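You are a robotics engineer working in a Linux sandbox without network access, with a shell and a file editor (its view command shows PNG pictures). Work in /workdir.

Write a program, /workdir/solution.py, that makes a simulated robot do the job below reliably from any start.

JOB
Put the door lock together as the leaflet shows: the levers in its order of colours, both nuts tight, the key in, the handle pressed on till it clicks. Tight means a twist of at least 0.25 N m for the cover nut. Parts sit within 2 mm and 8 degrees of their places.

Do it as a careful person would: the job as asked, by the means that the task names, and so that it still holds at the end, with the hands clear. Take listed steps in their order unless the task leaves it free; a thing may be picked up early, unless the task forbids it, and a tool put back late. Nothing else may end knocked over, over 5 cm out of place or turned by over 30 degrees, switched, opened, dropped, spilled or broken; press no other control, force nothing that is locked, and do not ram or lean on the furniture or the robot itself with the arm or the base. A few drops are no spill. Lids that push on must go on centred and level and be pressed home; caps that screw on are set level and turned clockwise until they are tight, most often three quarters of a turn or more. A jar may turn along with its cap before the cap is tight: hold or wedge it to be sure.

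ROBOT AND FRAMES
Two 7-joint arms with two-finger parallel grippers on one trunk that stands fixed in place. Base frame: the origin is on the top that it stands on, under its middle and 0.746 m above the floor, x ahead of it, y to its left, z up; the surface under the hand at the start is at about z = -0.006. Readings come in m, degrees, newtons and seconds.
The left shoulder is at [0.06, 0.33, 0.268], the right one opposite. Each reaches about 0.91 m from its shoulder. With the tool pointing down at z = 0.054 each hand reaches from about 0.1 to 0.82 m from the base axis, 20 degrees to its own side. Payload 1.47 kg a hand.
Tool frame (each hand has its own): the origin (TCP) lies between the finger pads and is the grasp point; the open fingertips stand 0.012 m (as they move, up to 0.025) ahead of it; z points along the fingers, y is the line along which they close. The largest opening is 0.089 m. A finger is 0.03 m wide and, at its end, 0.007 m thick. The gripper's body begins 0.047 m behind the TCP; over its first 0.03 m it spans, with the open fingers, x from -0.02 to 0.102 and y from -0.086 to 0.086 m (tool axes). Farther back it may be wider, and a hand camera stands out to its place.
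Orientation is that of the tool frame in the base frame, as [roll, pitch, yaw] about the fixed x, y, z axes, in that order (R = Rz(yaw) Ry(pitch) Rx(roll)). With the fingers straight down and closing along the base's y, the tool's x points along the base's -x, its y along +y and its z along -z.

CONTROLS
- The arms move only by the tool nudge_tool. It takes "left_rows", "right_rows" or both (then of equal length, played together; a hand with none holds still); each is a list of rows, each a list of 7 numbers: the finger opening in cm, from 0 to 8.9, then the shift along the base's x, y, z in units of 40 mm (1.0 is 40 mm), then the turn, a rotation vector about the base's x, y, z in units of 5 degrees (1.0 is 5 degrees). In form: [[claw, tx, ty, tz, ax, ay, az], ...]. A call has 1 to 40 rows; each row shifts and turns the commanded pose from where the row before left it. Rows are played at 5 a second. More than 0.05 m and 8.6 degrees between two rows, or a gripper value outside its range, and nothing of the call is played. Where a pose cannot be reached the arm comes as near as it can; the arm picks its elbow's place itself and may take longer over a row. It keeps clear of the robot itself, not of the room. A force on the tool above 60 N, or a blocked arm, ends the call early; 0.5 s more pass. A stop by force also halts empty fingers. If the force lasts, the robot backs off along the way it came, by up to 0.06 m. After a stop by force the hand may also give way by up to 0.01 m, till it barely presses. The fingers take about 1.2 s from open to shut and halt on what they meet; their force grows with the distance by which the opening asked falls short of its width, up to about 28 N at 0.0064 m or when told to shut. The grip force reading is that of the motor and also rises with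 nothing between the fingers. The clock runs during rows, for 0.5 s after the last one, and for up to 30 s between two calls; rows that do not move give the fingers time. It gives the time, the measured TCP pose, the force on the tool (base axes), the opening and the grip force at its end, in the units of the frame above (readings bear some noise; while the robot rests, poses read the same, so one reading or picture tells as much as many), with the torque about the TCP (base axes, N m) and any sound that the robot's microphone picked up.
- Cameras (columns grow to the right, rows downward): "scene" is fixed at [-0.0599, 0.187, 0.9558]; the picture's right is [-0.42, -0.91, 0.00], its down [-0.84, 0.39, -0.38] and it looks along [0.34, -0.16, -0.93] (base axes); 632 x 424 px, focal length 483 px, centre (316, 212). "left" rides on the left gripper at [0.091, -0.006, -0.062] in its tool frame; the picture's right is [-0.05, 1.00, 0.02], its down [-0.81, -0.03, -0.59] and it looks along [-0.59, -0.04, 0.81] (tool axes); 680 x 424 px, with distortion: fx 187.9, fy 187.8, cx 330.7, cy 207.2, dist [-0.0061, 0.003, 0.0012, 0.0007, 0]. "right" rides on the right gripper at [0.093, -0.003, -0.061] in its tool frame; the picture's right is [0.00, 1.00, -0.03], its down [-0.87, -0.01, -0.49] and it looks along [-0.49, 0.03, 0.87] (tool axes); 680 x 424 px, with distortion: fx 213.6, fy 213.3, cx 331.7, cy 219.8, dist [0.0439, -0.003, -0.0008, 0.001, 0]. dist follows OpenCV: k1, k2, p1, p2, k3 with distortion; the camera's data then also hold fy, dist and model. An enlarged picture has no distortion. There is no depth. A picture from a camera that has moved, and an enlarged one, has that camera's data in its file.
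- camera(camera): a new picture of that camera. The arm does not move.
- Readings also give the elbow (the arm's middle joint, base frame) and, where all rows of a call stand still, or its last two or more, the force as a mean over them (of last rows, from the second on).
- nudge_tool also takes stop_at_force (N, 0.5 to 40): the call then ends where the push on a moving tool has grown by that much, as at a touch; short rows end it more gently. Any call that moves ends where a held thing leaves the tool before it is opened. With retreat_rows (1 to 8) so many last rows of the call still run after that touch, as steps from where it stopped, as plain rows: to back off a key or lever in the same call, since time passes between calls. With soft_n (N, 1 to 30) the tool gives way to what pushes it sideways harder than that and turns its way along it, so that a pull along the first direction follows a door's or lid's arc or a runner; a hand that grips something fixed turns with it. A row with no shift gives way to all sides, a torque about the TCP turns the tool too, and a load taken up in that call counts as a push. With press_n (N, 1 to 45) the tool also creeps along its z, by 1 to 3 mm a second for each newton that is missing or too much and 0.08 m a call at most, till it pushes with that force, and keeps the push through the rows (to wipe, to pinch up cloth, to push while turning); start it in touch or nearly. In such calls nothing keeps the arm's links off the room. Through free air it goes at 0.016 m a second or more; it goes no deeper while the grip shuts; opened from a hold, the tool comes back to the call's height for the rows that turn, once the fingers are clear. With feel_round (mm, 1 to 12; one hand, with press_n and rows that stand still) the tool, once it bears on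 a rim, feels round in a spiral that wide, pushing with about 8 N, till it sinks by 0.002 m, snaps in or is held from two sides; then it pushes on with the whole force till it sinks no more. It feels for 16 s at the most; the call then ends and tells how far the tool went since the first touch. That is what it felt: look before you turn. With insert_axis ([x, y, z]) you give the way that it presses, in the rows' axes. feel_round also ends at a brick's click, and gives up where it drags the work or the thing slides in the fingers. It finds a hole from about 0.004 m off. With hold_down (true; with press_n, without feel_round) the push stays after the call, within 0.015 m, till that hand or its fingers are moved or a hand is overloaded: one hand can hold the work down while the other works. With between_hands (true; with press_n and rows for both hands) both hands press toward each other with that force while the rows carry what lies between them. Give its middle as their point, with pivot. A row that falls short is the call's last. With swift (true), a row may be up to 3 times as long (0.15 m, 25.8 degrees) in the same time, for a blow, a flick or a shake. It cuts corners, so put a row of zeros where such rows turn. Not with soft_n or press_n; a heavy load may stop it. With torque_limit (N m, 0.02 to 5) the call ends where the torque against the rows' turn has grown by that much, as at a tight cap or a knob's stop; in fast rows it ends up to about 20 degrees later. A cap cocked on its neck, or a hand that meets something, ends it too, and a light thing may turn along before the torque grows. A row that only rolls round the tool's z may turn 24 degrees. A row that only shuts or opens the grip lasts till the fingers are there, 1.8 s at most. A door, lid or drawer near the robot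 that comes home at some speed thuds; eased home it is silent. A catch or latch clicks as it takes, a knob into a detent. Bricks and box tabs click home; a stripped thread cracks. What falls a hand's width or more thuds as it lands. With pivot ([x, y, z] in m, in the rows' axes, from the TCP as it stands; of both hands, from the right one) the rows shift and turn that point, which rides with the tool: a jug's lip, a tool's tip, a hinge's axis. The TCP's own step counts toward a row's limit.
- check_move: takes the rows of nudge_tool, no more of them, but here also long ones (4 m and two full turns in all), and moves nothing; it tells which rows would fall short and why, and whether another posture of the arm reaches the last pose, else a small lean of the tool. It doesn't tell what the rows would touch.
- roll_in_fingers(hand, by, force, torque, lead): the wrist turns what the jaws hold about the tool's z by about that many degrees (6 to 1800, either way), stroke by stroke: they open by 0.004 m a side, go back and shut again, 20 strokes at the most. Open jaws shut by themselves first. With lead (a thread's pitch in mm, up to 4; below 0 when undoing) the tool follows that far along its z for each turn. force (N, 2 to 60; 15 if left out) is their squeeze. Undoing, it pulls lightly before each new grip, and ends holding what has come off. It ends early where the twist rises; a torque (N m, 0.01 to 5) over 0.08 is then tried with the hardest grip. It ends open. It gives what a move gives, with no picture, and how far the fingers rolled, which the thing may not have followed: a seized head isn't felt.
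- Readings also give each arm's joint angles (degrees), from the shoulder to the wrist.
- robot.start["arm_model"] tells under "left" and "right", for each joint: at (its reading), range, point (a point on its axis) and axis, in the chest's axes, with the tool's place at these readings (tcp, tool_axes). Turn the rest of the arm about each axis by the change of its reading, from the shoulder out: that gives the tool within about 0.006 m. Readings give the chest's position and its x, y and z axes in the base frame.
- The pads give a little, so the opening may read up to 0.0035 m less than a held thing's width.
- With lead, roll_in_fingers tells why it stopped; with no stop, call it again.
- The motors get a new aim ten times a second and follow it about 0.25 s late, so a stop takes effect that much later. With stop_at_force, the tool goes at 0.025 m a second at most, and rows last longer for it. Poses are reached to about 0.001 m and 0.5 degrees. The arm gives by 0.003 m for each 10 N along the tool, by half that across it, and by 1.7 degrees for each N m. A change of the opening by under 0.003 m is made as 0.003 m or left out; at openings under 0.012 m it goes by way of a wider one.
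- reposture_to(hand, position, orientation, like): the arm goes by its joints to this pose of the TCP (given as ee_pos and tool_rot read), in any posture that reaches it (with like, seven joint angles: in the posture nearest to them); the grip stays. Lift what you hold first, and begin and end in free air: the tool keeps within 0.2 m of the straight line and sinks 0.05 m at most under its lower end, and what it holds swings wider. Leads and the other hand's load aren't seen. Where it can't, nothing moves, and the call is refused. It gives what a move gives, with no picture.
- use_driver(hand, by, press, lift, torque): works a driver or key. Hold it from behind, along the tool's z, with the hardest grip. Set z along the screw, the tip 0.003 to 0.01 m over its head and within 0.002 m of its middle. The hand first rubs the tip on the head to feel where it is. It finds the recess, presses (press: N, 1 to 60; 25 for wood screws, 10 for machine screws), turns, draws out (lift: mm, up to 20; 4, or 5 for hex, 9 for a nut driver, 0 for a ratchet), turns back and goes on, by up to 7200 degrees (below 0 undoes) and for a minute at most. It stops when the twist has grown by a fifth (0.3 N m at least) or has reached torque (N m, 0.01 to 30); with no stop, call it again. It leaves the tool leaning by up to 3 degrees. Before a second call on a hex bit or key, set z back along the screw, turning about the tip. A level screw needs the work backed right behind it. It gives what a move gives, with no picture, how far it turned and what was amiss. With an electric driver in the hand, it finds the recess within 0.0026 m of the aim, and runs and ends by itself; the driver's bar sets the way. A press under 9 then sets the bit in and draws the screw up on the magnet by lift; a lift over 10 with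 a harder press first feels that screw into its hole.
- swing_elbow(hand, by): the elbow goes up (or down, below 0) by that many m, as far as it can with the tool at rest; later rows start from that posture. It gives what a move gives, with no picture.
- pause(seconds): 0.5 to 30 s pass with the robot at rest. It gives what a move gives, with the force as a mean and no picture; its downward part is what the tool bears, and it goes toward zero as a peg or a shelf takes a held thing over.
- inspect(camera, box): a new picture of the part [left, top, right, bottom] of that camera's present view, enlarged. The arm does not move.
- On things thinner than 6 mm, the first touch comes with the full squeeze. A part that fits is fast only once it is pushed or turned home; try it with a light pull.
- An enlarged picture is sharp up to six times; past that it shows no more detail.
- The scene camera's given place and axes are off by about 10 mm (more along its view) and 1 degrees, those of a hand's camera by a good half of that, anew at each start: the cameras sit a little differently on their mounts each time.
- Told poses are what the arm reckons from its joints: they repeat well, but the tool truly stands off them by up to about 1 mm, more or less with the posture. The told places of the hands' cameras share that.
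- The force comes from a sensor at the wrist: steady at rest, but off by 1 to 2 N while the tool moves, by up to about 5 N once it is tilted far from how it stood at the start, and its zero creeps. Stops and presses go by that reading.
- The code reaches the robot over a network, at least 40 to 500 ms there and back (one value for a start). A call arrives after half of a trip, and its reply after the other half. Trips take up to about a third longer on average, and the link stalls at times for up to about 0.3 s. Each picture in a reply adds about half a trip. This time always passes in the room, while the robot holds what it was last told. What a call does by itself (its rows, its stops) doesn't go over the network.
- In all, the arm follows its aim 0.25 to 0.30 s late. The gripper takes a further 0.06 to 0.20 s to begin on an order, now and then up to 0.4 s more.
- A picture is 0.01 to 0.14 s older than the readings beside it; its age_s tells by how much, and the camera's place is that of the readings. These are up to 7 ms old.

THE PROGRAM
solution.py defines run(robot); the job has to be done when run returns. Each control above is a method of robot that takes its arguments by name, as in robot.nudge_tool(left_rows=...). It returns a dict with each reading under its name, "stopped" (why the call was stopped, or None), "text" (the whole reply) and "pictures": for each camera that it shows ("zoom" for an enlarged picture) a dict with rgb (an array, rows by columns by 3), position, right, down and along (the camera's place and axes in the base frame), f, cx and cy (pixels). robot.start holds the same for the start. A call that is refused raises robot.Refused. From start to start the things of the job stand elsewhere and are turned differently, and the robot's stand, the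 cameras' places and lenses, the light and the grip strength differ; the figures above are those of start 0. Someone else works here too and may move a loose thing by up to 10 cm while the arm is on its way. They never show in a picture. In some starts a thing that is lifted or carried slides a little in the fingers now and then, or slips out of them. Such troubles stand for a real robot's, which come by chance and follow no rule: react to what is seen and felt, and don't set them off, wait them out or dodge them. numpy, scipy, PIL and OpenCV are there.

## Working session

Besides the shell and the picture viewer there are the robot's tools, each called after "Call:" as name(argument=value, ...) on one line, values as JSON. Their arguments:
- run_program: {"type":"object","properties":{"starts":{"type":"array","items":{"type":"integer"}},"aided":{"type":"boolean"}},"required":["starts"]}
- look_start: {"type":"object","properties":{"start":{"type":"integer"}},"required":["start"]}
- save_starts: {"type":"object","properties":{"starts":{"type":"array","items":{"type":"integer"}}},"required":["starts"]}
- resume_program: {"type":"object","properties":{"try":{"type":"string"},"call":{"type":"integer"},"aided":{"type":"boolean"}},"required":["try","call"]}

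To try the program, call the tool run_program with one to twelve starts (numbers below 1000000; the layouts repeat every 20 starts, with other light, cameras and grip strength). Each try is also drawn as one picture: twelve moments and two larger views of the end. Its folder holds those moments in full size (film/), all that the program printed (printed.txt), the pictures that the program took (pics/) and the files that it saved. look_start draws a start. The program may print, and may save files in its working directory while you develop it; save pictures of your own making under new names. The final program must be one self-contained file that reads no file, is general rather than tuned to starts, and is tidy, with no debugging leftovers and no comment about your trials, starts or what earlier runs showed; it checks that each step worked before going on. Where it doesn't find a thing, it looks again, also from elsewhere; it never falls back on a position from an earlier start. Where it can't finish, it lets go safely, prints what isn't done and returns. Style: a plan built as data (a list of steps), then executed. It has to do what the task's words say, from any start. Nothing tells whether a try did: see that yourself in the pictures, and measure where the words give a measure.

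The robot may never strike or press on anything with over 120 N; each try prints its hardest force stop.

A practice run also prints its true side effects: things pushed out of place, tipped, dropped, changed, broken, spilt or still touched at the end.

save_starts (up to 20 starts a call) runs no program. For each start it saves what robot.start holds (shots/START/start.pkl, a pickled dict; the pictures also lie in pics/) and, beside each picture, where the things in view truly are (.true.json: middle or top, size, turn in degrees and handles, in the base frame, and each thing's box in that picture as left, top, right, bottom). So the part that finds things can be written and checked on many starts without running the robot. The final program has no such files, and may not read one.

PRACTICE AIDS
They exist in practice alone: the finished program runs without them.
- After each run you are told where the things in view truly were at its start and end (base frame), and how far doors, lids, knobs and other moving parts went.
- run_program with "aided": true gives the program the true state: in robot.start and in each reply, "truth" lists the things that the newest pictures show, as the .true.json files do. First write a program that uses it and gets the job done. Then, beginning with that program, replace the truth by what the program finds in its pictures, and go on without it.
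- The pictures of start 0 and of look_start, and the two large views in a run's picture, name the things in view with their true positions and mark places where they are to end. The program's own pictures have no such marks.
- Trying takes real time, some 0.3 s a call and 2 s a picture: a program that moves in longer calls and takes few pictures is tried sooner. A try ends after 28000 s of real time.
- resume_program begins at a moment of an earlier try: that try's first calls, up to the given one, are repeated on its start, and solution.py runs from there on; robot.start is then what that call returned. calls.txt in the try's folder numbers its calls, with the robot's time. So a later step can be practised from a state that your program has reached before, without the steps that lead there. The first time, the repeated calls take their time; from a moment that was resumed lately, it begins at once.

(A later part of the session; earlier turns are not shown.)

```bash
cd /workdir && cat src/65_bench.py
```

```text
# ---------------------------------------------------------------- finding things on the bench

SURVEY_X, SURVEY_HEIGHT = 330.0, 400.0
GLIMPSED, FOUND, CONFIRMED, CERTAIN = 0.3, 0.4, 0.46, 0.62
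LEDGES = 0, 8, 16, 24, 32
STRAY = 320.0


class Defeat(Exception):
    """The job cannot be finished."""


def overhead(x, y, z, yaws=range(0, 360, 30)):
    """Camera poses that look straight down; at yaw 0 the hand is on the camera's left."""
    return [pose(x, y, z, yaw + 180) @ DOWN for yaw in yaws]


def around(point, reach):
    return np.array([(*corner, 0) for corner in rectangle(-reach, reach, -reach, reach)]) + point


class Bench:
    """The two arms, and what is known of the things on the table."""

    def __init__(self, robot):
        self.room, self.size, self.parts, self.views = Room(), 1.0, list_parts(1.0), []
        readings = dict(robot.start)
        left, right = self.arms = [Arm(robot, hand, readings, self.room) for hand in HANDS]
        left.other, right.other = right, left
        centres, radii, _ = arm_spheres(right.hand, right.joints)
        self.room.right = min(self.room.right, (centres[:, 1] - radii).min())

    @property
    def case(self):
        return self.parts["case"]

    @property
    def stand(self):
        return self.parts["stand"]

    @property
    def loose(self):
        return [part for part in self.parts.values() if not part.lost and part.fitted is None]

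    def assembly(self, but=None):
        """The case with what is in it so far, in the case's frame."""
        return sum((part.shape.moved(part.fitted).weighted(0.5) for part in self.parts.values()
                    if part.fitted is not None and part is not but), self.case.shape)

    def surroundings(self, but=None):
        """All things other than one."""
        shapes = [part.shape.moved(part.place) for part in self.loose if part not in (but, self.case)]
        return sum(shapes, self.assembly(but).moved(self.case.place))

    def look_of(self, part, place=None):
        """What shows of a thing: the case with its contents, and a shaft as far as it stands out of the stand."""
        if part.socketed and self.berthed(part, place):
            return part.shape.stressed(STAND_TOP - part.rest, 0)
        return self.assembly() if part is self.case else part.shape

    def berth(self, part):
        return self.stand.place @ pose(*part.berth[:2], part.rest)

    def expected(self, part):
        """Where a part was last, or should wait; None if it may lie anywhere."""
        if part.place is not None:
            return apply(part.place, part.shape.middle)[:2]
        return self.berth(part)[:2, 3] if part.berth else None

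    def berthed(self, part, place):
        """Whether a place is the one on the stand where a part waits."""
        if not part.berth or place is None or self.stand.place is None:
            return False
        off = inv(self.berth(part)) @ place
        return norm(off[:2, 3]) < part.berth[2] + 3 and abs(off[2, 3]) < 6 and tilt_of(off) < 15

    def socket(self, part):
        """The hole in the stand or in the lock that a part stands in, if any."""
        holes = (self.berth(part), self.case.place @ part.seat) if part.socketed and tilt_of(part.place) < 15 else ()
        return next((part.nearest(hole, part.place) for hole in holes if norm((hole - part.place)[:3, 3]) < 9), None)

    def vacancies(self, part, grip):
        """Poses in which a gripped part can be laid on the table where it, or one not much smaller, has lain."""
        for yaw in range(0, 360 if grip.spare else part.period or 1, 90):
            T = pose(yaw=yaw) @ part.laid(grip)
            extent = part.shape.moved(T).extent
            for other in self.parts.values():
                gone = other.home is not None and (other is part or other.fitted is not None)
                if gone and np.all((extent - other.shape.extent)[:2] < 32):
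                    yield other.home @ T

    def beside(self, thing, points):
        """How far points are beside a thing, seen from above."""
        place, edges = thing.place if thing.fitted is None else self.case.place @ thing.fitted, thing.shape.edges[:, :2]
        return box_distance(apply(inv(place), points)[..., :2], edges.min(0), edges.max(0))

    def accept(self, part):
        """Counts a part as fitted if it lies in its seat; tells whether it does."""
        if part.fitted is None and part.seated(inv(self.case.place) @ part.place):
            part.fitted = inv(self.case.place) @ part.place
        return part.fitted is not None

    def note(self, part, place):
        for other in self.parts.values():
            if part is self.stand and self.berthed(other, other.place):
                other.place = place @ inv(part.place) @ other.place
        if part.grips and not part.rest and not part.tried:
            part.home = pose(*apply(place, part.shape.middle)[:2], self.room.table, yaw_of(place))
        part.place, part.lost = place, False

    def visit(self, cameras):
        """Brings the hand that gets there most easily to one of the camera poses."""
        options = [(*self.room.best_posture(arm.hand, camera @ inv(arm.mount)), arm)
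                   for camera in cameras for arm in self.arms if arm.part is None]
        options = [(cost + norm(q - arm.joints) / 300, q, arm) for cost, q, arm in options if cost < np.inf]
        for _, q, arm in sorted(options, key=lambda option: option[0])[:4]:
            with contextlib.suppress(Setback):
                arm.travel(q)
                arm.grip(WIDE_OPEN)
                arm.calibrate()
                return arm
        raise Setback("no camera gets to where it should look")

    def hover(self, point, height):
        """Brings a camera over a point, or else part of the way there from the case."""
        for x, y in np.linspace(point[:2], self.case.place[:2, 3], 5)[:3]:
            with contextlib.suppress(Setback):
                return self.visit(overhead(x, y, self.room.table + height))
        raise Setback("no camera gets to where it should look")

    def sweep(self, x, y, yaws):
        """Pictures of a strip across the table, if a camera gets over it."""
        with contextlib.suppress(Setback):
            arm = self.visit(overhead(x, y, SURVEY_HEIGHT, yaws))
            for across, along in itertools.product(((-340, 20), (-20, 340)), ((-300, -50), (-70, 180))):
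                tile = [(*corner, SURVEY_HEIGHT) for corner in rectangle(*across, *along)]
                self.views.append(arm.look(apply(arm.tool @ arm.mount, tile), 1.0))

    def close_chart(self, point, reach, cell, views):
        """A chart of the table round a point; fresh pictures of it are added to the views."""
        point = np.r_[point[:2], self.room.table + 20]
        arm = self.hover(point, 300)
        views += [arm.look(around(corner, 0.6 * reach), 1.0) for corner in around(point, reach / 2)]
        return Chart(views, point - reach, point + reach, cell)

    def may_lie(self, part, points):
        """Which points a part may lie at: not far off, not on its twin, nor on other things unless it was disturbed."""
        sheet, *corners = self.room.blocks["leaflet"]
        free = (self.room.distance(points) > -60) & (box_distance(apply(inv(sheet), points), *corners) > 3)
        if self.expected(part) is not None:
            free &= norm(points[..., :2] - self.expected(part)) < STRAY
        for other in self.parts.values():
            twin = not part.colour and np.array_equal(other.shape.edges, part.shape.edges)
            if other is not part and not other.lost and (twin or other.fitted is None and not part.disturbed):
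                free &= self.beside(other, points) > 2
        return free

    def sightings(self, part, chart, count=6):
        """What looks like a part on a chart, the likeliest first. One that was disturbed may have fallen anyhow."""
        found = []
        if part.berth and not self.stand.lost:
            berth = self.berth(part)
            found += chart.candidates(self.look_of(part, berth), berth[2, 3], yaw_of(berth) + np.array([-45, 45]),
                                      count + 2, lambda points: norm(points - berth[:3, 3]) < part.berth[2])
        rests = [(UP, height) for height in {0, part.rest} if not part.berth]
        if part.disturbed and part.grips:
            rests = itertools.product(part.attitudes, LEDGES)
        for attitude, height in rests:
            shape, yaws = self.look_of(part).moved(attitude), (0, 360 if abs(attitude[2, 2]) < 0.9 else part.period)
            found += [replace(f, pose=f.pose @ attitude) for f in chart.candidates(
                shape, self.room.table + height, yaws, count, lambda points: self.may_lie(part, points))]
        return sorted(found, key=lambda f: -f.score)

    def find(self, part, chart):
        for found in self.sightings(part, chart):
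            if found.score > FOUND and part.colour_fits(found.pose, chart.views):
                return self.note(part, found.pose)

    def doubt(self, part, place):
        """How much it speaks against a pose that the part would be in the table, or hover over it."""
        points = apply(place, part.shape.surface())
        height = points[:, 2].min() - self.room.table
        borne = any(not thing.lost and self.beside(thing, points).min() < 0 for thing in (self.case, self.stand))
        return 0.3 * (height < -3) + 0.15 * (not borne and height > 3 + (0 if part.berth else part.rest))

    def examine(self, part, point):
        """Looks at a point from three sides, and gives the best fit of a part there, level or askew."""
        views, fits = [], []
        reach, slack = norm(part.shape.extent) / 2 + 8, (3, 3, 4, part.wobble, part.wobble, 4)
        for spot in disc(65, *point[:2], 3):
            views.append(self.hover(spot, 235).look(around(point, reach), 1.0))
        for view in views:
            fits += self.sightings(part, Chart([view], point - reach, point + reach, reach / 60), 1)[:4]
        fits = sorted((match(self.look_of(part, f.pose), f.pose, views, slack) for f in fits), key=lambda f: -f.score)
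        if part.disturbed and part.grips:
            for level in {round(tilt_of(f.pose) / 90): f for f in fits[::-1]}.values():
                askew = match(part.shape, level.pose, views, (3, 3, 4, 8, 8, 4), (0, 0, 6, 16, 16, 0))
                fits.append(replace(askew, score=askew.score - 0.06))
        best = max((replace(f, score=f.score - self.doubt(part, f.pose)) for f in fits), key=lambda f: f.score)
        return best if part.colour_fits(best.pose, views) else Fit(best.pose)

    def seek(self, part):
        """Looks for a lost part, round where it is expected or else all over the bench."""
        def promise(found):
            return found.score - norm(apply(found.pose, part.shape.middle)[:2] - spot) / 1500

        last, views, examined, best = self.expected(part), [], [], Fit(None)
        if last is None:
            spots = [(x, self.case.place[1, 3] + y) for y in (-130, 130, 400, -400) for x in (440, 190)]
        else:
            spots = [last, *disc(130, *last, 5)]
        for spot, enough in zip(spots, CONFIRMED + np.linspace(0.05, -0.01, len(spots))):
            with contextlib.suppress(Setback):
                chart, limit = self.close_chart(spot, 180, 1.0, views), len(examined) + 3
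                for found in sorted(self.sightings(part, chart), key=promise, reverse=True):
                    point = apply(found.pose, part.shape.middle)
                    likely = found.score > GLIMPSED and part.colour_fits(found.pose, views)
                    new = all(norm((point - other)[:2]) > 12 for other in examined)
                    if likely and new and len(examined) < limit and best.score < CERTAIN:
                        examined.append(point)
                        best = max(best, self.examine(part, point), key=lambda f: f.score)
            if best.score > enough:
                self.note(part, best.pose)
                return self.fence()
            part.disturbed = True
        raise Defeat(f"the {part.name} is nowhere to be found")

    def fence(self):
        """Keeps the arms from whatever stands to the left of this job's things, and from the wall to their right."""
        left = max(apply(part.place, part.shape.middle)[1] for part in self.parts.values() if not part.lost)
        sheet, low, high = UNSEEN_LEAFLET
        self.room.blocks["other leaflet"] = sheet, low, (-left - 70, *high[1:])
        self.room.blocks["other job"] = pose(), (130, left + 70, -50), (700, 1200, self.room.table + CLUTTER)


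def find_case(bench):
    """Finds the case; seen from several heights, it tells the parts' size and the table's height."""
    room, shape = bench.room, draw_case()
    shift = len(bench.views)
    for y, yaw in ((250, 180), (20, 0), (-190, 0)):
        bench.sweep(SURVEY_X - shift, y - 2 * shift, [yaw])
    chart = Chart(bench.views, (10, -800), (640, 540), 2.5)
    rough = chart.candidates(shape, room.table, height_slack=6, stretch=0.03)[0]
    if rough.score < GLIMPSED:
        raise Setback("the case is not to be found")
    x, y, room.table = rough.pose[:3, 3]
    room.right = min(room.right, y - 100)
    lows = [pose(x, y, room.table + 85, yaw) @ pose(-15) @ DOWN for yaw in range(0, 360, 30)]
    cost, q, arm, low = min(((*room.best_posture(arm.hand, pose(z=120) @ low, low), arm, low)
                             for arm in bench.arms for low in lows), key=lambda option: option[0])
    if cost == np.inf:
        raise Setback("the case is out of reach")
    arm.travel(q)
    arm.calibrate()
    found, eyes, rays = rough, [], []
    for height in (120, 80, 40, 0):
        arm.move(pose(z=height) @ low)
        view = arm.look(apply(rough.pose, shape.sample(200)))
        for reach in (6, 3):
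            found = match(shape.scaled(rough.size), found.pose, [view], (4, 4, 4, 0.5, 0.5, 2), (8, 8, 8, 0, 0, 0),
                          reach=reach, sure=0.6)
        if found.score < CONFIRMED:
            raise Setback("the case is not where it was seen")
        eyes.append(view.camera[:3, 3])
        rays.append(found.pose[:3, 3] - eyes[-1])
    spread = rays - np.mean(rays, axis=0)
    stretch = -np.sum(spread * eyes) / np.sum(spread ** 2)
    if (eyes + stretch * np.array(rays)).std(0).max() > 1.5:
        raise Setback("the case moved while it was measured")
    x, y, room.table = eyes[-1] + stretch * rays[-1]
    bench.size = stretch * rough.size
    bench.parts = list_parts(bench.size)
    bench.note(bench.case, pose(x, y, room.table, yaw_of(found.pose)))
    arm.rise()
    if y < -100:
        bench.sweep(SURVEY_X, room.right + 60, [0])


def find_leaflet(bench, y):
    """Looks for the leaflet from in front of it; gives the arm that looks, and the sheet's pose and size."""
    arm = bench.visit([pose(320, y, 380, -90) @ rotation(0, 48) @ DOWN @ pose(yaw=roll)
                       for roll in (0, 30, 150, 180, 210, 330)])
    views = [arm.look(apply(arm.tool @ arm.mount, around((x, 0, 400), 200)), 1.0) for x in (-160, 160)]
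    chart, room, fits = Chart(bench.views + views, (400, y - 400), (760, y + 400), 2.5), bench.room, []
    for size in np.arange(0.8, 1.2, 0.02):
        sheet = draw_leaflet().scaled(size)
        for guess in chart.search(Shape(sheet.edges[sheet.edges[:, 2] < 175 * size]), room.table, (-120, -60), 2):
            found = fit(sheet, guess, views, (4, 4, 1, 0.3, 0.3, 2), 8, 0.01)
            fits.append(replace(found, size=size * found.size))
    best = max(fits, key=lambda found: found.score * min(found.seen, 500))
    if best.score < 0.62:
        raise Setback("the leaflet is not to be found")
    sheet = best.pose @ LEAFLET_SLOPE
    room.blocks["leaflet"] = sheet, best.size * np.array([-222, 0, -300]), best.size * np.array([222, 322, 0])
    room.back = apply(sheet, (0, 322 * best.size, 0))[0] + 20
    return arm, sheet, best.size


def read_leaflet(bench):
    """Reads the order of the levers' colours from the leaflet's panels, from as many places as it takes."""
    order = [None] * len(LEVERS)
    for shift in (0, 60, -60, 150, -150):
        with contextlib.suppress(Setback):
            arm, sheet, size = find_leaflet(bench, bench.case.place[1, 3] + shift)
            for k, label in enumerate(LEAFLET_LABELS):
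                patch = apply(sheet, size * np.vstack([around((*label, 0), reach) for reach in (0.5, 1, 1.5, 2, 2.5)]))
                order[k] = colour_of(arm.look(patch).colours(patch)) or order[k]
            if set(order) == set(LEVER_HUES):
                for name, colour in zip(LEVERS, order):
                    bench.parts[name].colour = colour
                return
    raise Defeat("the leaflet's colours cannot be read")


def find_parts(bench):
    y = bench.case.place[1, 3]
    chart = Chart(bench.views, (10, y - 520), (640, y + 520))
    for part in bench.parts.values():
        if part.lost and not part.berth:
            bench.find(part, chart)
    bench.fence()
    bench.room.right = min(bench.room.right, bench.surroundings().edges[:, 1].min() - 130)
    if bench.stand.lost:
        bench.seek(bench.stand)
    chart = bench.close_chart(apply(bench.stand.place, (0, 10, 0)), 125, 0.7, [])
    for part in bench.parts.values():
        if part is bench.stand or part.berth:
            bench.find(part, chart)
        if part.lost:
            bench.seek(part)
```

```bash
cd /workdir && cat src/70_steps.py
```

```text
# ---------------------------------------------------------------- choosing a grip

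WRIST_COSTS = {1: 0, -1: 16}
DETOUR_COST = 40
NO_WAY = np.inf, None, None


def cheapest(options):
    return min(options, key=lambda option: option[0], default=NO_WAY)


def approach(bench, arm, part, place, grip, wrist=1):
    """The cheapest way for an arm to hold a part at a place: cost, the part's pose, and the posture over it.

    The hand comes from above. The fingers should have room, the camera should see part and case, and what has been
    tried should be varied.
    """
    poses = [T for T in part.alike(place) if tilt_of(T @ grip.frame) < 70 and grip.lowest(T) > bench.room.table - 3]
    if not poses:
        return NO_WAY
    things = bench.surroundings(part)
    points, options = things.surface(), []
    own_room = leeway(grip.tool, grip.width + 8, part.shape.surface()) if grip.sunk else np.inf
    case = apply(pose(z=-30) @ bench.case.place, bench.case.shape.sample(100))
    for T in poses:
        low, sample = T @ grip.tool, apply(T, part.shape.sample(20))
        high = pose(z=bench.room.table + HOVER + 5 - sample[:, 2].min()) @ low
        cost, q = bench.room.best_posture(arm.hand, high, low, wrist)
        if cost < np.inf:
            room, eye = min(leeway(low, grip.width + 5, points), own_room), (low @ arm.mount)[:3, 3]
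            cost += 3 * np.exp(-room / 2) + 30 * max(-room, bench.room.table - 0.5 - grip.lowest(T), 0)
            cost += 60 * abs(low[2, 1])
            cost += 10 * things.hides(sample, eye, 20).mean()
            cost += 250 * max(part.shape.moved(T).hides(case, eye).mean() - 0.8, 0)
            likeness = sum((low[:3, 1] @ tool[:3, 1]) ** 2 for tool in part.tried if norm((low - tool)[:3, 3]) < 30)
            options.append((cost + 10 * likeness ** 2, T, q))
    return cheapest(options)


def to_seat(bench, arm, part, grip, wrist=1):
    """The approach to a part's seat."""
    seat = pose(z=part.drop) @ bench.case.place @ part.seat
    cost, place, q = NO_WAY if grip.spare else approach(bench, arm, part, seat, grip, wrist)
    if cost < np.inf and grip.sunk:
        if leeway(place @ grip.tool, grip.width + 5, bench.surroundings(part).surface()) < 1:
            return NO_WAY
    return cost, place, q


def to_vacancy(bench, arm, part, grip, wrist=1):
    """The approach to a vacant place where a part can be gripped anew, if possible away from where it was."""
    def option(place):
        cost, T, q = approach(bench, arm, part, place, grip, wrist)
        near = norm(apply(place, part.shape.middle)[:2] - bench.expected(part)) < 20
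        return cost + DETOUR_COST * (1 + 10 * near), T, q

    return cheapest(map(option, bench.vacancies(part, grip)))


def onward(bench, arm, part, grip, wrist=1):
    """What it costs to get a held part on: to its seat, into the other hand, or else to a vacant place."""
    cost = 0 if grip.spare and any(part.takeovers(grip)) else to_seat(bench, arm, part, grip, wrist)[0]
    return cost if cost < DETOUR_COST else min(cost, to_vacancy(bench, arm, part, grip, wrist)[0])


def choose(bench, part):
    """The arm and the grip that suit both where the part lies and where it goes; the tool leans only if it must."""
    best = NO_WAY
    for wrist, grip, arm in itertools.product(WRIST_COSTS, part.leaning_grips, bench.arms):
        penalty = WRIST_COSTS[wrist] + grip.cost + DETOUR_COST * grip.spare
        if penalty < best[0]:
            cost, place, q = approach(bench, arm, part, part.place, grip, wrist)
            if penalty + cost < best[0]:
                best = cheapest([best, (penalty + cost + onward(bench, arm, part, grip, q[5]), arm, grip, place, q)])
    if best[0] == np.inf:
        part.lost = True
        raise Setback(f"no hand can bring the {part.name} to its seat")
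    return best[1:]


# ---------------------------------------------------------------- measuring from close by

def measure(arm, name, shape, guess, slack, spread, **options):
    view = arm.look(apply(guess, shape.sample(200)), 1.25)
    found = match(shape, guess, [view], slack, spread, **options)
    if found.score < FOUND:
        raise Setback(f"the {name} is not where it should be")
    return found.pose


def screens(bench, arm, part, place):
    """What may hide a part at a place from an arm's camera, in the part's frame."""
    shape = bench.surroundings(part)
    if arm.part:
        shape += arm.part.shape.moved(arm.tool @ arm.held)
    return shape.weighted(0).moved(inv(place))


def measure_loose(bench, arm, part, spread=6):
    """Looks where a thing lies; if it is not there, it counts as lost."""
    guess = part.place if part.grips else pose(*part.place[:2, 3], bench.room.table, yaw_of(part.place))
    shape = Shape(bench.look_of(part).edges, part.shape.solids) + screens(bench, arm, part, guess)
    slack = 2.5, 2.5, 0.05 if part.coiled else 0.7, part.wobble, part.wobble, 2.5
    turn = np.degrees(spread / norm(shape.sample(50) - shape.middle).max()) if part.period else 0
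    part.lost = True
    bench.note(part, measure(arm, part.name, shape, guess, slack, (spread, spread, 0, 0, 0, min(turn, 12)),
                             sure=0.72 if part.grips else 0.5))


def measure_socketed(bench, arm, part, socket):
    """Looks how a part stands in a socket, where it can only lean and turn."""
    part.place[:3, 3], part.lost = socket[:3, 3], True
    shape = part.shape + screens(bench, arm, part, part.place)
    bench.note(part, measure(arm, part.name, shape, part.place, (0.6, 0.6, 0.4, 3, 3, 4), (0, 0, 0, 5, 5, 8),
                             frame=pose(*socket[:3, 3])))


def measure_waiting(bench, arm, part, spread):
    """Looks where a part is to be taken from."""
    if bench.berthed(part, part.place):
        measure_loose(bench, arm, bench.stand)
    if bench.socket(part) is None:
        measure_loose(bench, arm, part, spread)
    else:
        measure_socketed(bench, arm, part, bench.socket(part))


def fit_held(bench, arm, views, search):
    """Adds a view, in the tool's frame, and gives the held part's pose there that fits them all, if any.

    Only a shaft's tip tells how it has swung. A spring's coils may show anywhere along it, and tell nothing that way.
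    """
    part, frame = arm.part, arm.held @ arm.hold.frame
    view = arm.look(apply(arm.tool @ arm.held, part.shape.sample(200)), 1.3)
    hiding = view.screens + bench.surroundings(part).weighted(0)
    views.append(replace(view, camera=arm.mount, screens=hiding.moved(inv(view.tool))))
    shape, slack = part.shape.stressed(2, 5 if part.socketed else 1), (1.5, 3 if part.coiled else 0.3, 0.5, 0.5, 1.5, 1)
    found = match(shape, arm.held, views, slack, search * np.array([4, 0, 0, 0, 8, 6]), frame, 3)
    offset = inv(frame) @ found.pose @ arm.hold.frame
    offset[1, 3] *= not part.coiled
    return None if found.seen and found.score < FOUND else frame @ offset @ inv(arm.hold.frame)


def measure_held(bench, arm, free=True):
    """Looks how the part sits in the fingers. In free air, what seems a slide has to show on another background too."""
    part, views, aim = arm.part, [], arm.aim
    if not arm.holding:
        raise Setback(f"the {part.name} is not in the fingers")
    held = fit_held(bench, arm, views, free or not part.socketed)
    if free and (held is None or norm(apply(held - arm.held, part.shape.sample(50))).max() > 1.2):
        arm.move(pose(z=15) @ aim)
        held = fit_held(bench, arm, views, True)
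        arm.move(aim)
    if held is None:
        put_back(arm)
        raise Setback(f"the {part.name} sits askew in the fingers")
    arm.held = held


def measure_fitted(bench, arm, part, guess, slack=(1.5, 1.5, 0.3), spread=(0,) * 6):
    """Looks how a part sits in the case; its pose is in the case's frame."""
    guess = bench.case.place @ guess
    shape = part.shape + screens(bench, arm, part, guess)
    return inv(bench.case.place) @ measure(arm, part.name, shape, guess, (*slack, part.wobble, part.wobble, 3), spread)


def measure_mate(bench, arm, part):
    """How far the part that another goes onto is off its own seat; while it is hidden, the last look at it holds."""
    if not part.mate:
        return pose()
    mate = bench.parts[part.mate]
    with contextlib.suppress(Setback):
        mate.fitted = measure_fitted(bench, arm, mate, mate.fitted)
    return mate.fitted @ inv(mate.nearest(mate.seat, mate.fitted))


# ---------------------------------------------------------------- handling the parts

def lift(arm, tare):
    """Lifts the held part clear, also of an arm's base, unless something that it is caught in comes up with it."""
    part, start = arm.part, arm.aim
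    way = min(from_base(apply(start @ arm.held, part.shape.sample(200))), key=norm)
    aside = unit(way) * max(BASE_ROOM - norm(way), 0)
    arm.move(pose(*aside, 6) @ start, pose(*aside, 45) @ start, step=8)
    if arm.weigh() - tare > part.weight + 0.8:
        arm.creep(start, 5, 3)
        release(arm)
        raise Setback(f"the {part.name} is caught")
    arm.rise()


def release(arm):
    """Opens the fingers and draws them back; the part counts as lost until it has been seen again."""
    part = arm.part
    part.place, part.lost, arm.part = arm.tool @ arm.held, True, None
    arm.grip(min(max(arm.hold.width, arm.gap) + 5, WIDE_OPEN))
    arm.rise()


def put_back(arm):
    """Sets the held part down in the place that is kept for it."""
    posture, tool = arm.source
    arm.rise()
    arm.travel(posture)
    if not arm.creep(pose(z=12) @ tool, 5, 5):
        arm.creep(pose(z=-1) @ tool, 3)
    release(arm)


def close_on(arm, part, grip, held):
    """Shuts the fingers; tells whether they hold the part."""
    arm.grip(grip.width - 3 if part.coiled else 0)
    arm.part, arm.hold, arm.held, arm.offers = part, grip, held, 0
    return arm.holding and arm.gap < grip.width + 3


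def grasp(bench, part):
    """Takes hold of a part, and straightens it if it is in a socket; gives the arm and what it weighed before."""
    arm, grip, part.place, q = choose(bench, part)
    arm.travel(q)
    arm.calibrate()
    measure_waiting(bench, arm, part, 6)
    points = (bench.surroundings(part) + part.shape.moved(part.place)).surface()
    arm.grip(max(grip.width + np.arange(5, 12, 2),
                 key=lambda gap: gap / 5 + min(leeway(part.place @ grip.tool, gap, points), 3)))
    (below, above), part.tried = part.span(grip), (*part.tried, part.place @ grip.tool)
    if arm.creep(part.place @ grip.raised(above + 15), 6, 5):
        raise Setback(f"the hand met something over the {part.name}")
    measure_waiting(bench, arm, part, 3)
    tool, tare, part.disturbed = part.place @ grip.tool, arm.weigh(), True
    if not arm.creep(part.place @ grip.raised(above + 3), 5, 4):
        if below < 1.4 and tilt_of(part.place @ grip.frame) < 3 and bench.beside(bench.case, tool[:3, 3]) > 0:
            arm.creep(pose(z=-3) @ tool, 3, 0.6)
        else:
            arm.creep(tool, 5, 3)
    tool, shortfall = skirting(tool), (arm.tool - tool)[2, 3]
    if shortfall > 2.5:
        part.lost = len(part.tried) > 1
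        raise Setback(f"the fingers met something beside the {part.name}")
    if not close_on(arm, part, grip, inv(pose(z=shortfall) @ tool) @ part.place):
        release(arm)
        raise Setback(f"the fingers missed the {part.name}")
    if bench.socket(part) is not None:
        arm.move(pose(z=1.5) @ bench.socket(part) @ inv(arm.held), turn=3)
    arm.source = q, arm.aim
    return arm, tare


def pick(bench, part):
    arm, tare = grasp(bench, part)
    lift(arm, tare)
    measure_held(bench, arm)
    return arm


def entrance(bench, arm, part, seat):
    """The pose in which a part starts on its way in, by the case and by the part that it goes onto."""
    measure_loose(bench, arm, bench.case)
    T = measure_mate(bench, arm, part) @ pose(z=part.entry - seat[2, 3]) @ seat
    return bench.case.place @ pose(*T[:2, 3], part.entry, yaw_of(T))


def offer(bench, arm, part):
    """Brings the held part just over its entry; gives its seat in the case's frame."""
    cost, place, q = to_seat(bench, arm, part, arm.hold, arm.joints[5])
    detour, vacancy, posture = to_vacancy(bench, arm, part, arm.hold, arm.joints[5]) if cost > DETOUR_COST else NO_WAY
    if detour < cost:
        arm.source = posture, vacancy @ inv(arm.held)
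    arm.offers += 1
    if detour < cost or cost == np.inf or arm.offers > 3:
        put_back(arm)
        raise Setback(f"the {part.name} has to be gripped anew")
    seat = inv(pose(z=part.drop) @ bench.case.place) @ place
    arm.travel(q)
    for height in (15, 3):
        measure_held(bench, arm)
        arm.move(pose(z=height) @ entrance(bench, arm, part, seat) @ inv(arm.held))
    return seat


def lead_in(bench, arm, part, seat):
    """Lowers the held part into its seat, feeling round for it if it bears on a rim."""
    def height():
        return (inv(bench.case.place @ seat) @ arm.tool @ arm.held)[2, 3] - part.drop

    arm.clicked = arm.other.clicked = False
    tare = arm.weigh()
    if arm.lower(height() + 2) and height() > 3.5:
        measure_held(bench, arm, free=False)
        if tilt_of(arm.tool @ arm.held) < 2.5:
            arm.press(5, feel_round=3)
            measure_held(bench, arm, free=False)
        if height() > 3:
            arm.lift_off()
            lift(arm, tare - part.weight)
            raise Setback(f"the {part.name} does not go in")
    if not arm.holding:
        raise Setback(f"the {part.name} is not in the fingers")


def square_up(bench, arm, seat):
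    """Turns the held part, and what it is keyed to, to the heading of its seat."""
    place = arm.aim @ arm.held
    turn = yaw_of(inv(place) @ bench.case.place @ seat)
    if abs(turn) > 1.5:
        arm.move(pose(z=0.5) @ place @ pose(yaw=turn) @ inv(arm.held), turn=2)


def let_go(bench, arm, part, seat):
    """Opens the fingers, and looks whether the part stays in its seat."""
    release(arm)
    try:
        part.fitted = seat
        measure_loose(bench, arm, bench.case)
        if part.socketed:
            measure_socketed(bench, arm, part, bench.case.place @ seat)
        else:
            bench.note(part, bench.case.place @ measure_fitted(bench, arm, part, seat, spread=(3, 3, 0, 0, 0, 8)))
    finally:
        part.fitted, bench.case.lost = None, False
    if not bench.accept(part):
        raise Setback(f"the {part.name} does not sit right")
    if not part.period:
        measure_mate(bench, arm, part)


def set_in(bench, part):
    """Brings a part to its seat, from wherever it is by now."""
    arm = next((arm for arm in bench.arms if arm.part is part), None)
    for thing in (bench.case, bench.stand, part):
        if thing.lost:
            bench.seek(thing)
    if arm or not bench.accept(part):
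        arm = arm or pick(bench, part)
        if arm.hold.spare:
            arm = hand_over(bench, arm)
        seat = offer(bench, arm, part)
        lead_in(bench, arm, part, seat)
        if part.mate and part.period:
            square_up(bench, arm, seat)
        let_go(bench, arm, part, seat)


def straighten(bench, part):
    """Stands a part upright if it leans in its socket."""
    for _ in range(2):
        set_in(bench, part)
        if tilt_of(part.fitted) > 2:
            seat, part.fitted = part.nearest(part.seat, part.fitted), None
            arm, _ = grasp(bench, part)
            arm.lower(4, 2, 0.6)
            let_go(bench, arm, part, seat)


def touch(bench, part, pushes):
    """Brings shut fingertips down on a part in the lock; the nearer arm is the stiffer. Gives arm and seated pose."""
    set_in(bench, part)
    place, options = bench.case.place @ part.seat, []
    for arm, push in itertools.product(bench.arms, pushes):
        cost, T, q = approach(bench, arm, part, place, push)
        options.append((cost + (norm(place[:3, 3] - SHOULDER[arm.hand]) / 250) ** 2, q, arm, T, push))
    cost, q, arm, T, push = cheapest(options)
    if cost == np.inf:
        raise Defeat(f"no hand gets to the {part.name}")
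    tool = inv(bench.case.place) @ T @ push.tool
    arm.travel(q)
    arm.calibrate()
    arm.grip(40)
    arm.move(pose(z=25) @ bench.case.place @ tool)
    measure_loose(bench, arm, bench.case)
    arm.grip(0)
    arm.move(pose(z=12) @ bench.case.place @ tool)
    if not arm.lower(16, 3):
        part.fitted, part.lost = None, True
        raise Setback(f"the {part.name} is not under the fingers")
    return arm, bench.case.place @ tool


def tuck_in(bench, spring):
    """Pushes the spring down into its pocket, where the fingers that brought it have no room."""
    arm, home = touch(bench, spring, grips((0, 0, SPRING_RADIUS * bench.size), 0, 90))
    for force in (6, 12):
        if arm.tool[2, 3] > home[2, 3] + 0.8:
            arm.press(force, 8)
    seated = arm.tool[2, 3] < home[2, 3] + 2
    arm.rise()
    spring.fitted, spring.lost = spring.seat if seated else None, not seated
    if not seated:
        raise Setback("the spring does not go down")


def press_home(bench, handle):
    """Presses the handle down till it clicks, from the top of its bend toward its socket so that it does not jam."""
    for slant in (0.22, 0.14, 0.3):
        if not any(arm.clicked for arm in bench.arms):
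            arm, _ = touch(bench, handle, grips((1.5, 0, HANDLE_TOP * bench.size), 0, 0, 180))
            arm.push_till_click(slant * bench.case.place[:3, 0], 50)
            arm.rise()
    if not any(arm.clicked for arm in bench.arms):
        raise Setback("the handle does not click")
```

```bash
cd /workdir && cat src/55_arm.py src/72_both_hands.py src/80_plan.py
```

```text
# ---------------------------------------------------------------- driving an arm

WIDE_OPEN = 89.0
BARE_HAND = np.array([(x, y, 25.0) for x in (-16, 16) for y in (-45, 45)] + [(102, 0, -47)])


class Setback(Exception):
    """Something went wrong that a fresh attempt may mend."""


def camera_pose(picture):
    T = pose(*1000 * np.asarray(picture["position"]))
    T[:3, :3] = Rotation.from_matrix(np.c_[picture["right"], picture["down"], picture["along"]]).as_matrix()
    return T


class Arm:
    """One arm with its gripper and its camera."""

    def __init__(self, robot, hand, readings, room):
        self.robot, self.hand, self.readings, self.room = robot, hand, readings, room
        self.other = self.part = self.hold = self.held = self.source = None
        self.aim = self.tool = self.told_pose()
        self.station, self.offers = self.joints, 0
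        self.opening, self.calibrated, self.pressing, self.clicked = WIDE_OPEN, False, False, False
        self.lens = robot.camera(camera=hand)["pictures"][hand]
        self.told_mount = self.mount = inv(self.tool) @ camera_pose(self.lens)

    def reading(self, name):
        return np.array(self.readings[f"{self.hand}_{name}"], float)

    def told_pose(self):
        T = pose(*1000 * self.reading("ee_pos"))
        T[:3, :3] = Rotation.from_euler("xyz", self.reading("tool_rot"), degrees=True).as_matrix()
        return T

    @property
    def joints(self):
        return self.reading("joint angles") * JOINT_SIGN[self.hand]

    @property
    def gap(self):
        return 1000 * float(self.reading("finger_gap"))

    @property
    def holding(self):
        return self.part is not None and self.gap > max(self.hold.width - 4, self.opening + 1.2)

    @property
    def load(self):
        """Points of the hand and of what it holds, in the tool's frame."""
        return BARE_HAND if self.part is None else np.vstack([BARE_HAND, apply(self.held, self.part.shape.sample(40))])

    @property
    def fingers(self):
        return draw_fingers(self.gap).moved(self.tool)

    @property
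    def spheres(self):
        """Centres and radii of the spheres that enclose the arm and what it holds."""
        centres, radii, _ = arm_spheres(self.hand, self.joints)
        points = apply(self.tool, self.load[len(BARE_HAND):])
        return np.vstack([centres, points]), np.r_[radii, np.full(len(points), 8)]

    def call(self, control, **arguments):
        try:
            reply = getattr(self.robot, control)(**arguments)
        except self.robot.Refused as refusal:
            raise Setback(f"the robot refused {control}: {refusal}") from refusal
        self.readings.update(reply)
        self.tool = self.told_pose()
        self.clicked |= bool(re.search("heard.*(snap|click)", reply["text"]))
        return reply

    def move(self, *targets, step=25.0, turn=8.0, **options):
        """Goes straight through the tool poses, by at most `step` and `turn` a row."""
        rows, targets = [], [skirting(target) for target in targets]
        for a, b in itertools.pairwise((self.aim, *targets)):
            shift, swing = b[:3, 3] - a[:3, 3], turn_of(b @ inv(a))
            n = int(max(norm(shift) / step, norm(swing) / turn)) + 1
            rows += [[self.opening / 10, *(shift / 40 / n).tolist(), *(swing / 5 / n).tolist()]] * n
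        for first in range(0, len(rows), 40):
            reply = self.call("nudge_tool", **{f"{self.hand}_rows": rows[first:first + 40]}, **options)
            if reply["stopped"]:
                break
        miss = np.inf if reply["stopped"] or "press_n" in options else norm((self.tool - targets[-1])[:3, 3])
        self.aim = targets[-1] if miss < 10 else self.tool
        if miss > 20 and (miss < np.inf or not options):
            self.room.refused[self.hand] += [self.station, self.joints]
            raise Setback(f"the {self.hand} hand did not get there: {reply['stopped'] or 'out of reach'}")
        return reply

    def creep(self, target, force=4.0, step=1.0):
        """Goes toward a pose until it touches something; tells whether it did."""
        return bool(self.move(target, step=step, stop_at_force=force)["stopped"])

    def lower(self, depth, force=4.0, step=1.0):
        return self.creep(pose(z=-depth) @ self.aim, force, step)

    def weigh(self):
        self.call("pause", seconds=0.6)
        return -self.reading("ft_force")[2]

    def press(self, force, rows=1, **options):
        """Pushes straight down."""
        self.pressing = True
        self.move(*[self.aim] * rows, press_n=force, insert_axis=[0, 0, -1], **options)

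    def push_till_click(self, slant, force):
        """Pushes down ever harder, with a sideways share that is kept as given, then eases off along the same way."""
        way = [self.aim]
        while len(way) < 35 and not self.clicked and norm((self.tool - way[0])[:3, 3]) < 10:
            *aside, up = self.reading("ft_force")
            if up > force:
                break
            way.append(pose(*(aside + up * slant[:2]) / 2, -2) @ way[-1])
            self.move(way[-1], stop_at_force=15)
            self.aim = way[-1]
        self.move(*way[::-1], pose(z=10) @ way[0], step=5)

    def lift_off(self):
        """Ends a push; the arm has sprung under it, so the tool only follows after a while."""
        start = self.tool[2, 3]
        for _ in range(8):
            if self.pressing:
                self.move(pose(z=15) @ self.aim, step=5)
                self.pressing = self.tool[2, 3] < start + 10

    def rise(self):
        """Lifts the hand and its load straight up, clear of the things on the table."""
        self.lift_off()
        lack = self.room.table + HOVER - apply(self.aim, self.load)[:, 2].min()
        if lack > 1:
            self.move(*(pose(z=lack * share) @ self.aim for share in np.linspace(0.2, 1, int(lack / 15) + 2) ** 2))

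    def grip(self, opening):
        if opening != self.opening:
            self.opening = float(opening)
            self.call("nudge_tool", **{f"{self.hand}_rows": [[self.opening / 10] + [0.0] * 6]})

    def reposture(self, q):
        """Turns the joints evenly to a posture; tells whether the robot would."""
        T = link_poses(self.hand, q)[-1]
        try:
            reply = self.call("reposture_to", hand=self.hand, position=(T[:3, 3] / 1000).tolist(),
                              orientation=Rotation.from_matrix(T[:3, :3]).as_euler("xyz", degrees=True).tolist(),
                              like=(q * JOINT_SIGN[self.hand]).tolist())
        except Setback:
            return False
        self.aim = self.tool if reply["stopped"] else T
        if reply["stopped"]:
            raise Setback(f"the {self.hand} arm was stopped: {reply['stopped']}")
        return True

    def follow(self, stations):
        """Goes through postures. A refused stretch is taken in short steps, close to a base by straight ones."""
        for goal in itertools.filterfalse(self.reposture, stations):
            steps = np.linspace(self.joints, goal, int(norm(goal - self.joints) / 30) + 2)[1:]
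            for q in itertools.filterfalse(self.reposture, steps):
                self.move(link_poses(self.hand, q)[-1])
                if norm(q - self.joints) > 40:
                    raise Setback(f"the {self.hand} arm does not get into its posture")

    def go(self, goal):
        """Goes to a posture through free air; one that it cannot get to is shunned from then on."""
        stations, self.station = route(self.room, self.hand, self.joints, goal, self.load, self.other.spheres), goal
        try:
            if not stations:
                raise Setback(f"the {self.hand} arm finds no free way")
            self.follow(stations)
        except Setback:
            self.room.refused[self.hand].append(goal)
            raise

    def park(self):
        if norm(self.joints - HOME[self.hand]) > 20:
            self.go(HOME[self.hand])

    def travel(self, goal):
        """Goes to a posture once the other arm is out of the way."""
        self.other.park()
        self.go(goal)

    def look(self, points, margin=1.1):
        """An enlarged picture that holds as many of the points as the camera sees."""
        lens = self.lens
        ahead = apply(inv(self.tool @ self.mount), points)
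        ahead = np.clip(ahead / np.maximum(ahead[:, 2:], 1), -2, 2)
        matrix = np.array([[lens["f"], 0, lens["cx"]], [0, lens.get("fy", lens["f"]), lens["cy"]], [0, 0, 1]])
        uv = cv2.projectPoints(ahead, np.zeros(3), np.zeros(3), matrix, np.array(lens.get("dist", [0] * 5), float))[0]
        size = np.array(lens["rgb"].shape[1::-1])
        low, high = np.clip([uv.min((0, 1)), uv.max((0, 1))], 0, size)
        half = size * np.clip(margin * ((high - low) / size).max(), 1 / 6, 0.9) / 2
        middle = np.clip((low + high) / 2, half, size - half)
        frame = np.rint(np.r_[middle - half, middle + half]).astype(int).tolist()
        picture = self.call("inspect", camera=self.hand, box=frame)["pictures"]["zoom"]
        self.tool = tool = camera_pose(picture) @ inv(self.told_mount)
        return View(picture["rgb"], tool @ self.mount, picture["f"], np.array([picture["cx"], picture["cy"]]) - 0.5,
                    (self.fingers + self.other.fingers).weighted(0), tool)

    def calibrate(self):
        """Finds how the camera truly sits on the hand from pictures of the fingers."""
        if self.calibrated:
            return
        self.grip(WIDE_OPEN)
        fingers = draw_fingers(self.gap)
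        points = fingers.edges[:, :3]
        views = [replace(self.look(apply(self.tool, points[side * points[:, 1] > 0]), 1.4), screens=Shape())
                 for side in (-1, 1)]
        tool, slack = views[-1].tool, (4, 4, 4, 0.6, 0.6, 0.6)
        starts = (tool @ pose(*shift) for shift in itertools.product((-9, -3, 3, 9), repeat=3))
        best = max((fit(fingers, start, views, slack, 8) for start in starts), key=lambda f: f.score)
        best = fit(fingers, best.pose, views, slack, 1)
        if best.score < 0.55:
            raise Setback(f"the {self.hand} camera cannot make out the fingers")
        self.mount, self.calibrated = inv(best.pose) @ tool @ self.mount, True
# ---------------------------------------------------------------- working with both hands

MEETING = 320.0, 0.0, 190.0
STAND_OFF = 70.0


@dataclass
class Stance:
    """An arm at work: its tool's pose, the posture from which it comes in, and the room that it takes."""
    arm: Arm
    tool: np.ndarray
    outside: np.ndarray
    strain: float
    spheres: tuple


def stances(bench, arm, tools, up=50, back=25, roll=0):
    """The stances for those of the tool poses that the arm can come to, from so far up and back, and roll in."""
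    for tool in tools:
        strain, outside = bench.room.best_posture(arm.hand, pose(z=up) @ tool @ pose(z=-back), tool)
        if strain < np.inf:
            rolls = np.outer(np.arange(0, roll + 1, 30) - roll / 2, np.eye(7)[6])
            sweep = nearest_posture(arm.hand, tool, outside) + rolls
            centres, radii, links = arm_spheres(arm.hand, sweep)
            spheres = centres[:, links < 8].reshape(-1, 3), np.tile(radii[links < 8], len(sweep))
            yield Stance(arm, tool, outside, strain + bench.room.strain(arm.hand, sweep).mean(), spheres)


def teams(ones, others):
    """The pairs of stances that keep clear of each other, each with its cost."""
    for one, other in itertools.product(ones, others):
        gap = sphere_gap(*one.spheres, *other.spheres)
        if gap > 12:
            yield one.strain + other.strain + 30 * np.exp(-gap / 20), one, other


def choose_meeting(bench, arm):
    """The cheapest way to pass the held part to the other hand: cost, the two stances, and the new grip."""
    best, other = NO_WAY, arm.other
    for grip in arm.part.takeovers(arm.hold):
        cost = grip.cost + onward(bench, other, arm.part, grip) if grip.cost + 10 < best[0] else np.inf
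        if cost < best[0]:
            given, taken = (pose(*-grip.frame[:3, 3]) @ tool for tool in (inv(arm.held), grip.tool))
            turn, _ = Rotation.align_vectors(SHOULDER[other.hand] - SHOULDER[arm.hand], (given - taken)[:3, 2])
            for yaw, roll in itertools.product((-30, 0, 30), range(0, 360, 30)):
                T = pose(*MEETING, yaw) @ rotation(1, roll) @ twist((0, 0, 0, *turn.as_rotvec(degrees=True)))
                for strain, giver, taker in teams(stances(bench, arm, [T @ given], 0, STAND_OFF),
                                                  stances(bench, other, [T @ taken], 0, STAND_OFF)):
                    best = cheapest([best, (cost + strain, (giver, taker), grip)])
    return best


def take_over(arm, grip):
    """Looks at the part in the other hand while coming closer, and takes it; then the empty hand draws back."""
    giver, idle, views = arm.other, arm, []
    part, place = giver.part, giver.tool @ giver.held
    try:
        for back in (STAND_OFF, 30, 12):
            if arm.creep(place @ grip.tool @ pose(z=-back), 6, 5):
                raise Setback("the hands have met")
            views.append(arm.look(apply(place, part.shape.sample(200)), 1.3))
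        place = match(part.shape, place, views, (1, 1, 1, 0.5, 0.5, 0.5), reach=3).pose
        arm.creep(place @ grip.tool @ pose(z=0.5), 5, 3)
        if not close_on(arm, part, grip, inv(arm.tool) @ place):
            raise Setback(f"the fingers missed the {part.name}")
        idle = giver
    finally:
        idle.part = None
        idle.grip((grip if idle is arm else giver.hold).width + 10)
        idle.move(idle.aim @ pose(z=-20), idle.aim @ pose(z=-STAND_OFF), step=10)


def hand_over(bench, arm):
    """Passes a part from a spare grip to the other hand, if there is a way; gives the arm that then holds it."""
    cost, team, grip = choose_meeting(bench, arm)
    if cost == np.inf:
        return arm
    (giver, taker), other = team, arm.other
    arm.travel(giver.outside)
    other.calibrate()
    other.grip(grip.width + 10)
    arm.move(giver.tool)
    measure_held(bench, arm)
    other.go(taker.outside)
    take_over(other, grip)
    for way in (to_seat, to_vacancy):
        cost, place, q = way(bench, other, other.part, grip)
        if cost < np.inf:
            other.source = q, place @ inv(other.held)
    return other
# ---------------------------------------------------------------- the plan

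@dataclass
class Step:
    text: str
    action: callable
    part: str = None


def stand_clear(bench):
    for arm in sorted(bench.arms, key=lambda arm: -norm(arm.joints - HOME[arm.hand])):
        arm.park()


PLAN = [
    Step("find the case", find_case),
    Step("read the leaflet", read_leaflet),
    Step("find the parts", find_parts),
    Step("put the latch bolt in", set_in, "latch bolt"),
    Step("put the follower in", set_in, "follower"),
    Step("put the spring in", set_in, "spring"),
    Step("tuck the spring down", tuck_in, "spring"),
    Step("put the dead bolt in", set_in, "dead bolt"),
    *(Step(f"put the {lever} in", set_in, lever) for lever in LEVERS),
    Step("put the spacer on", set_in, "spacer"),
    Step("put the cover on", set_in, "cover"),
    Step("put the first nut on", set_in, "first nut"),
    Step("tighten the first nut", tighten, "first nut"),
    Step("put the second nut on", set_in, "second nut"),
    Step("tighten the second nut", tighten, "second nut"),
    Step("put the key in", set_in, "key"),
    Step("stand the key upright", straighten, "key"),
    Step("put the spindle in", set_in, "spindle"),
    Step("put the rose on", set_in, "rose"),
    Step("put the handle on", set_in, "handle"),
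    Step("press the handle home", press_home, "handle"),
    Step("bring the hands clear", stand_clear),
]
ATTEMPTS = 14


def back_off(bench):
    """Lifts the hands after a setback; a part that has left the fingers counts as lost below them."""
    for arm in bench.arms:
        with contextlib.suppress(Setback):
            if arm.part and not arm.holding:
                release(arm)
            arm.rise()


def persist(bench, step):
    """Does a step, trying afresh after each setback."""
    for _ in range(ATTEMPTS):
        try:
            return step.action(bench, bench.parts[step.part]) if step.part else step.action(bench)
        except Setback as setback:
            print(f"Setback: {setback}.")
            back_off(bench)
    raise Defeat(f"{ATTEMPTS} attempts to {step.text} failed")


def give_up(bench):
    for arm in bench.arms:
        with contextlib.suppress(Setback):
            if arm.part:
                put_back(arm)
    back_off(bench)
    with contextlib.suppress(Setback):
        stand_clear(bench)


def execute(bench, plan):
    for k, step in enumerate(plan):
        try:
            persist(bench, step)
        except Defeat as defeat:
            give_up(bench)
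            print(f"Stopped: {defeat}. Not done: {', '.join(step.text for step in plan[k:])}.")
            return
    print("The lock is together.")


def run(robot):
    execute(Bench(robot), PLAN)
```

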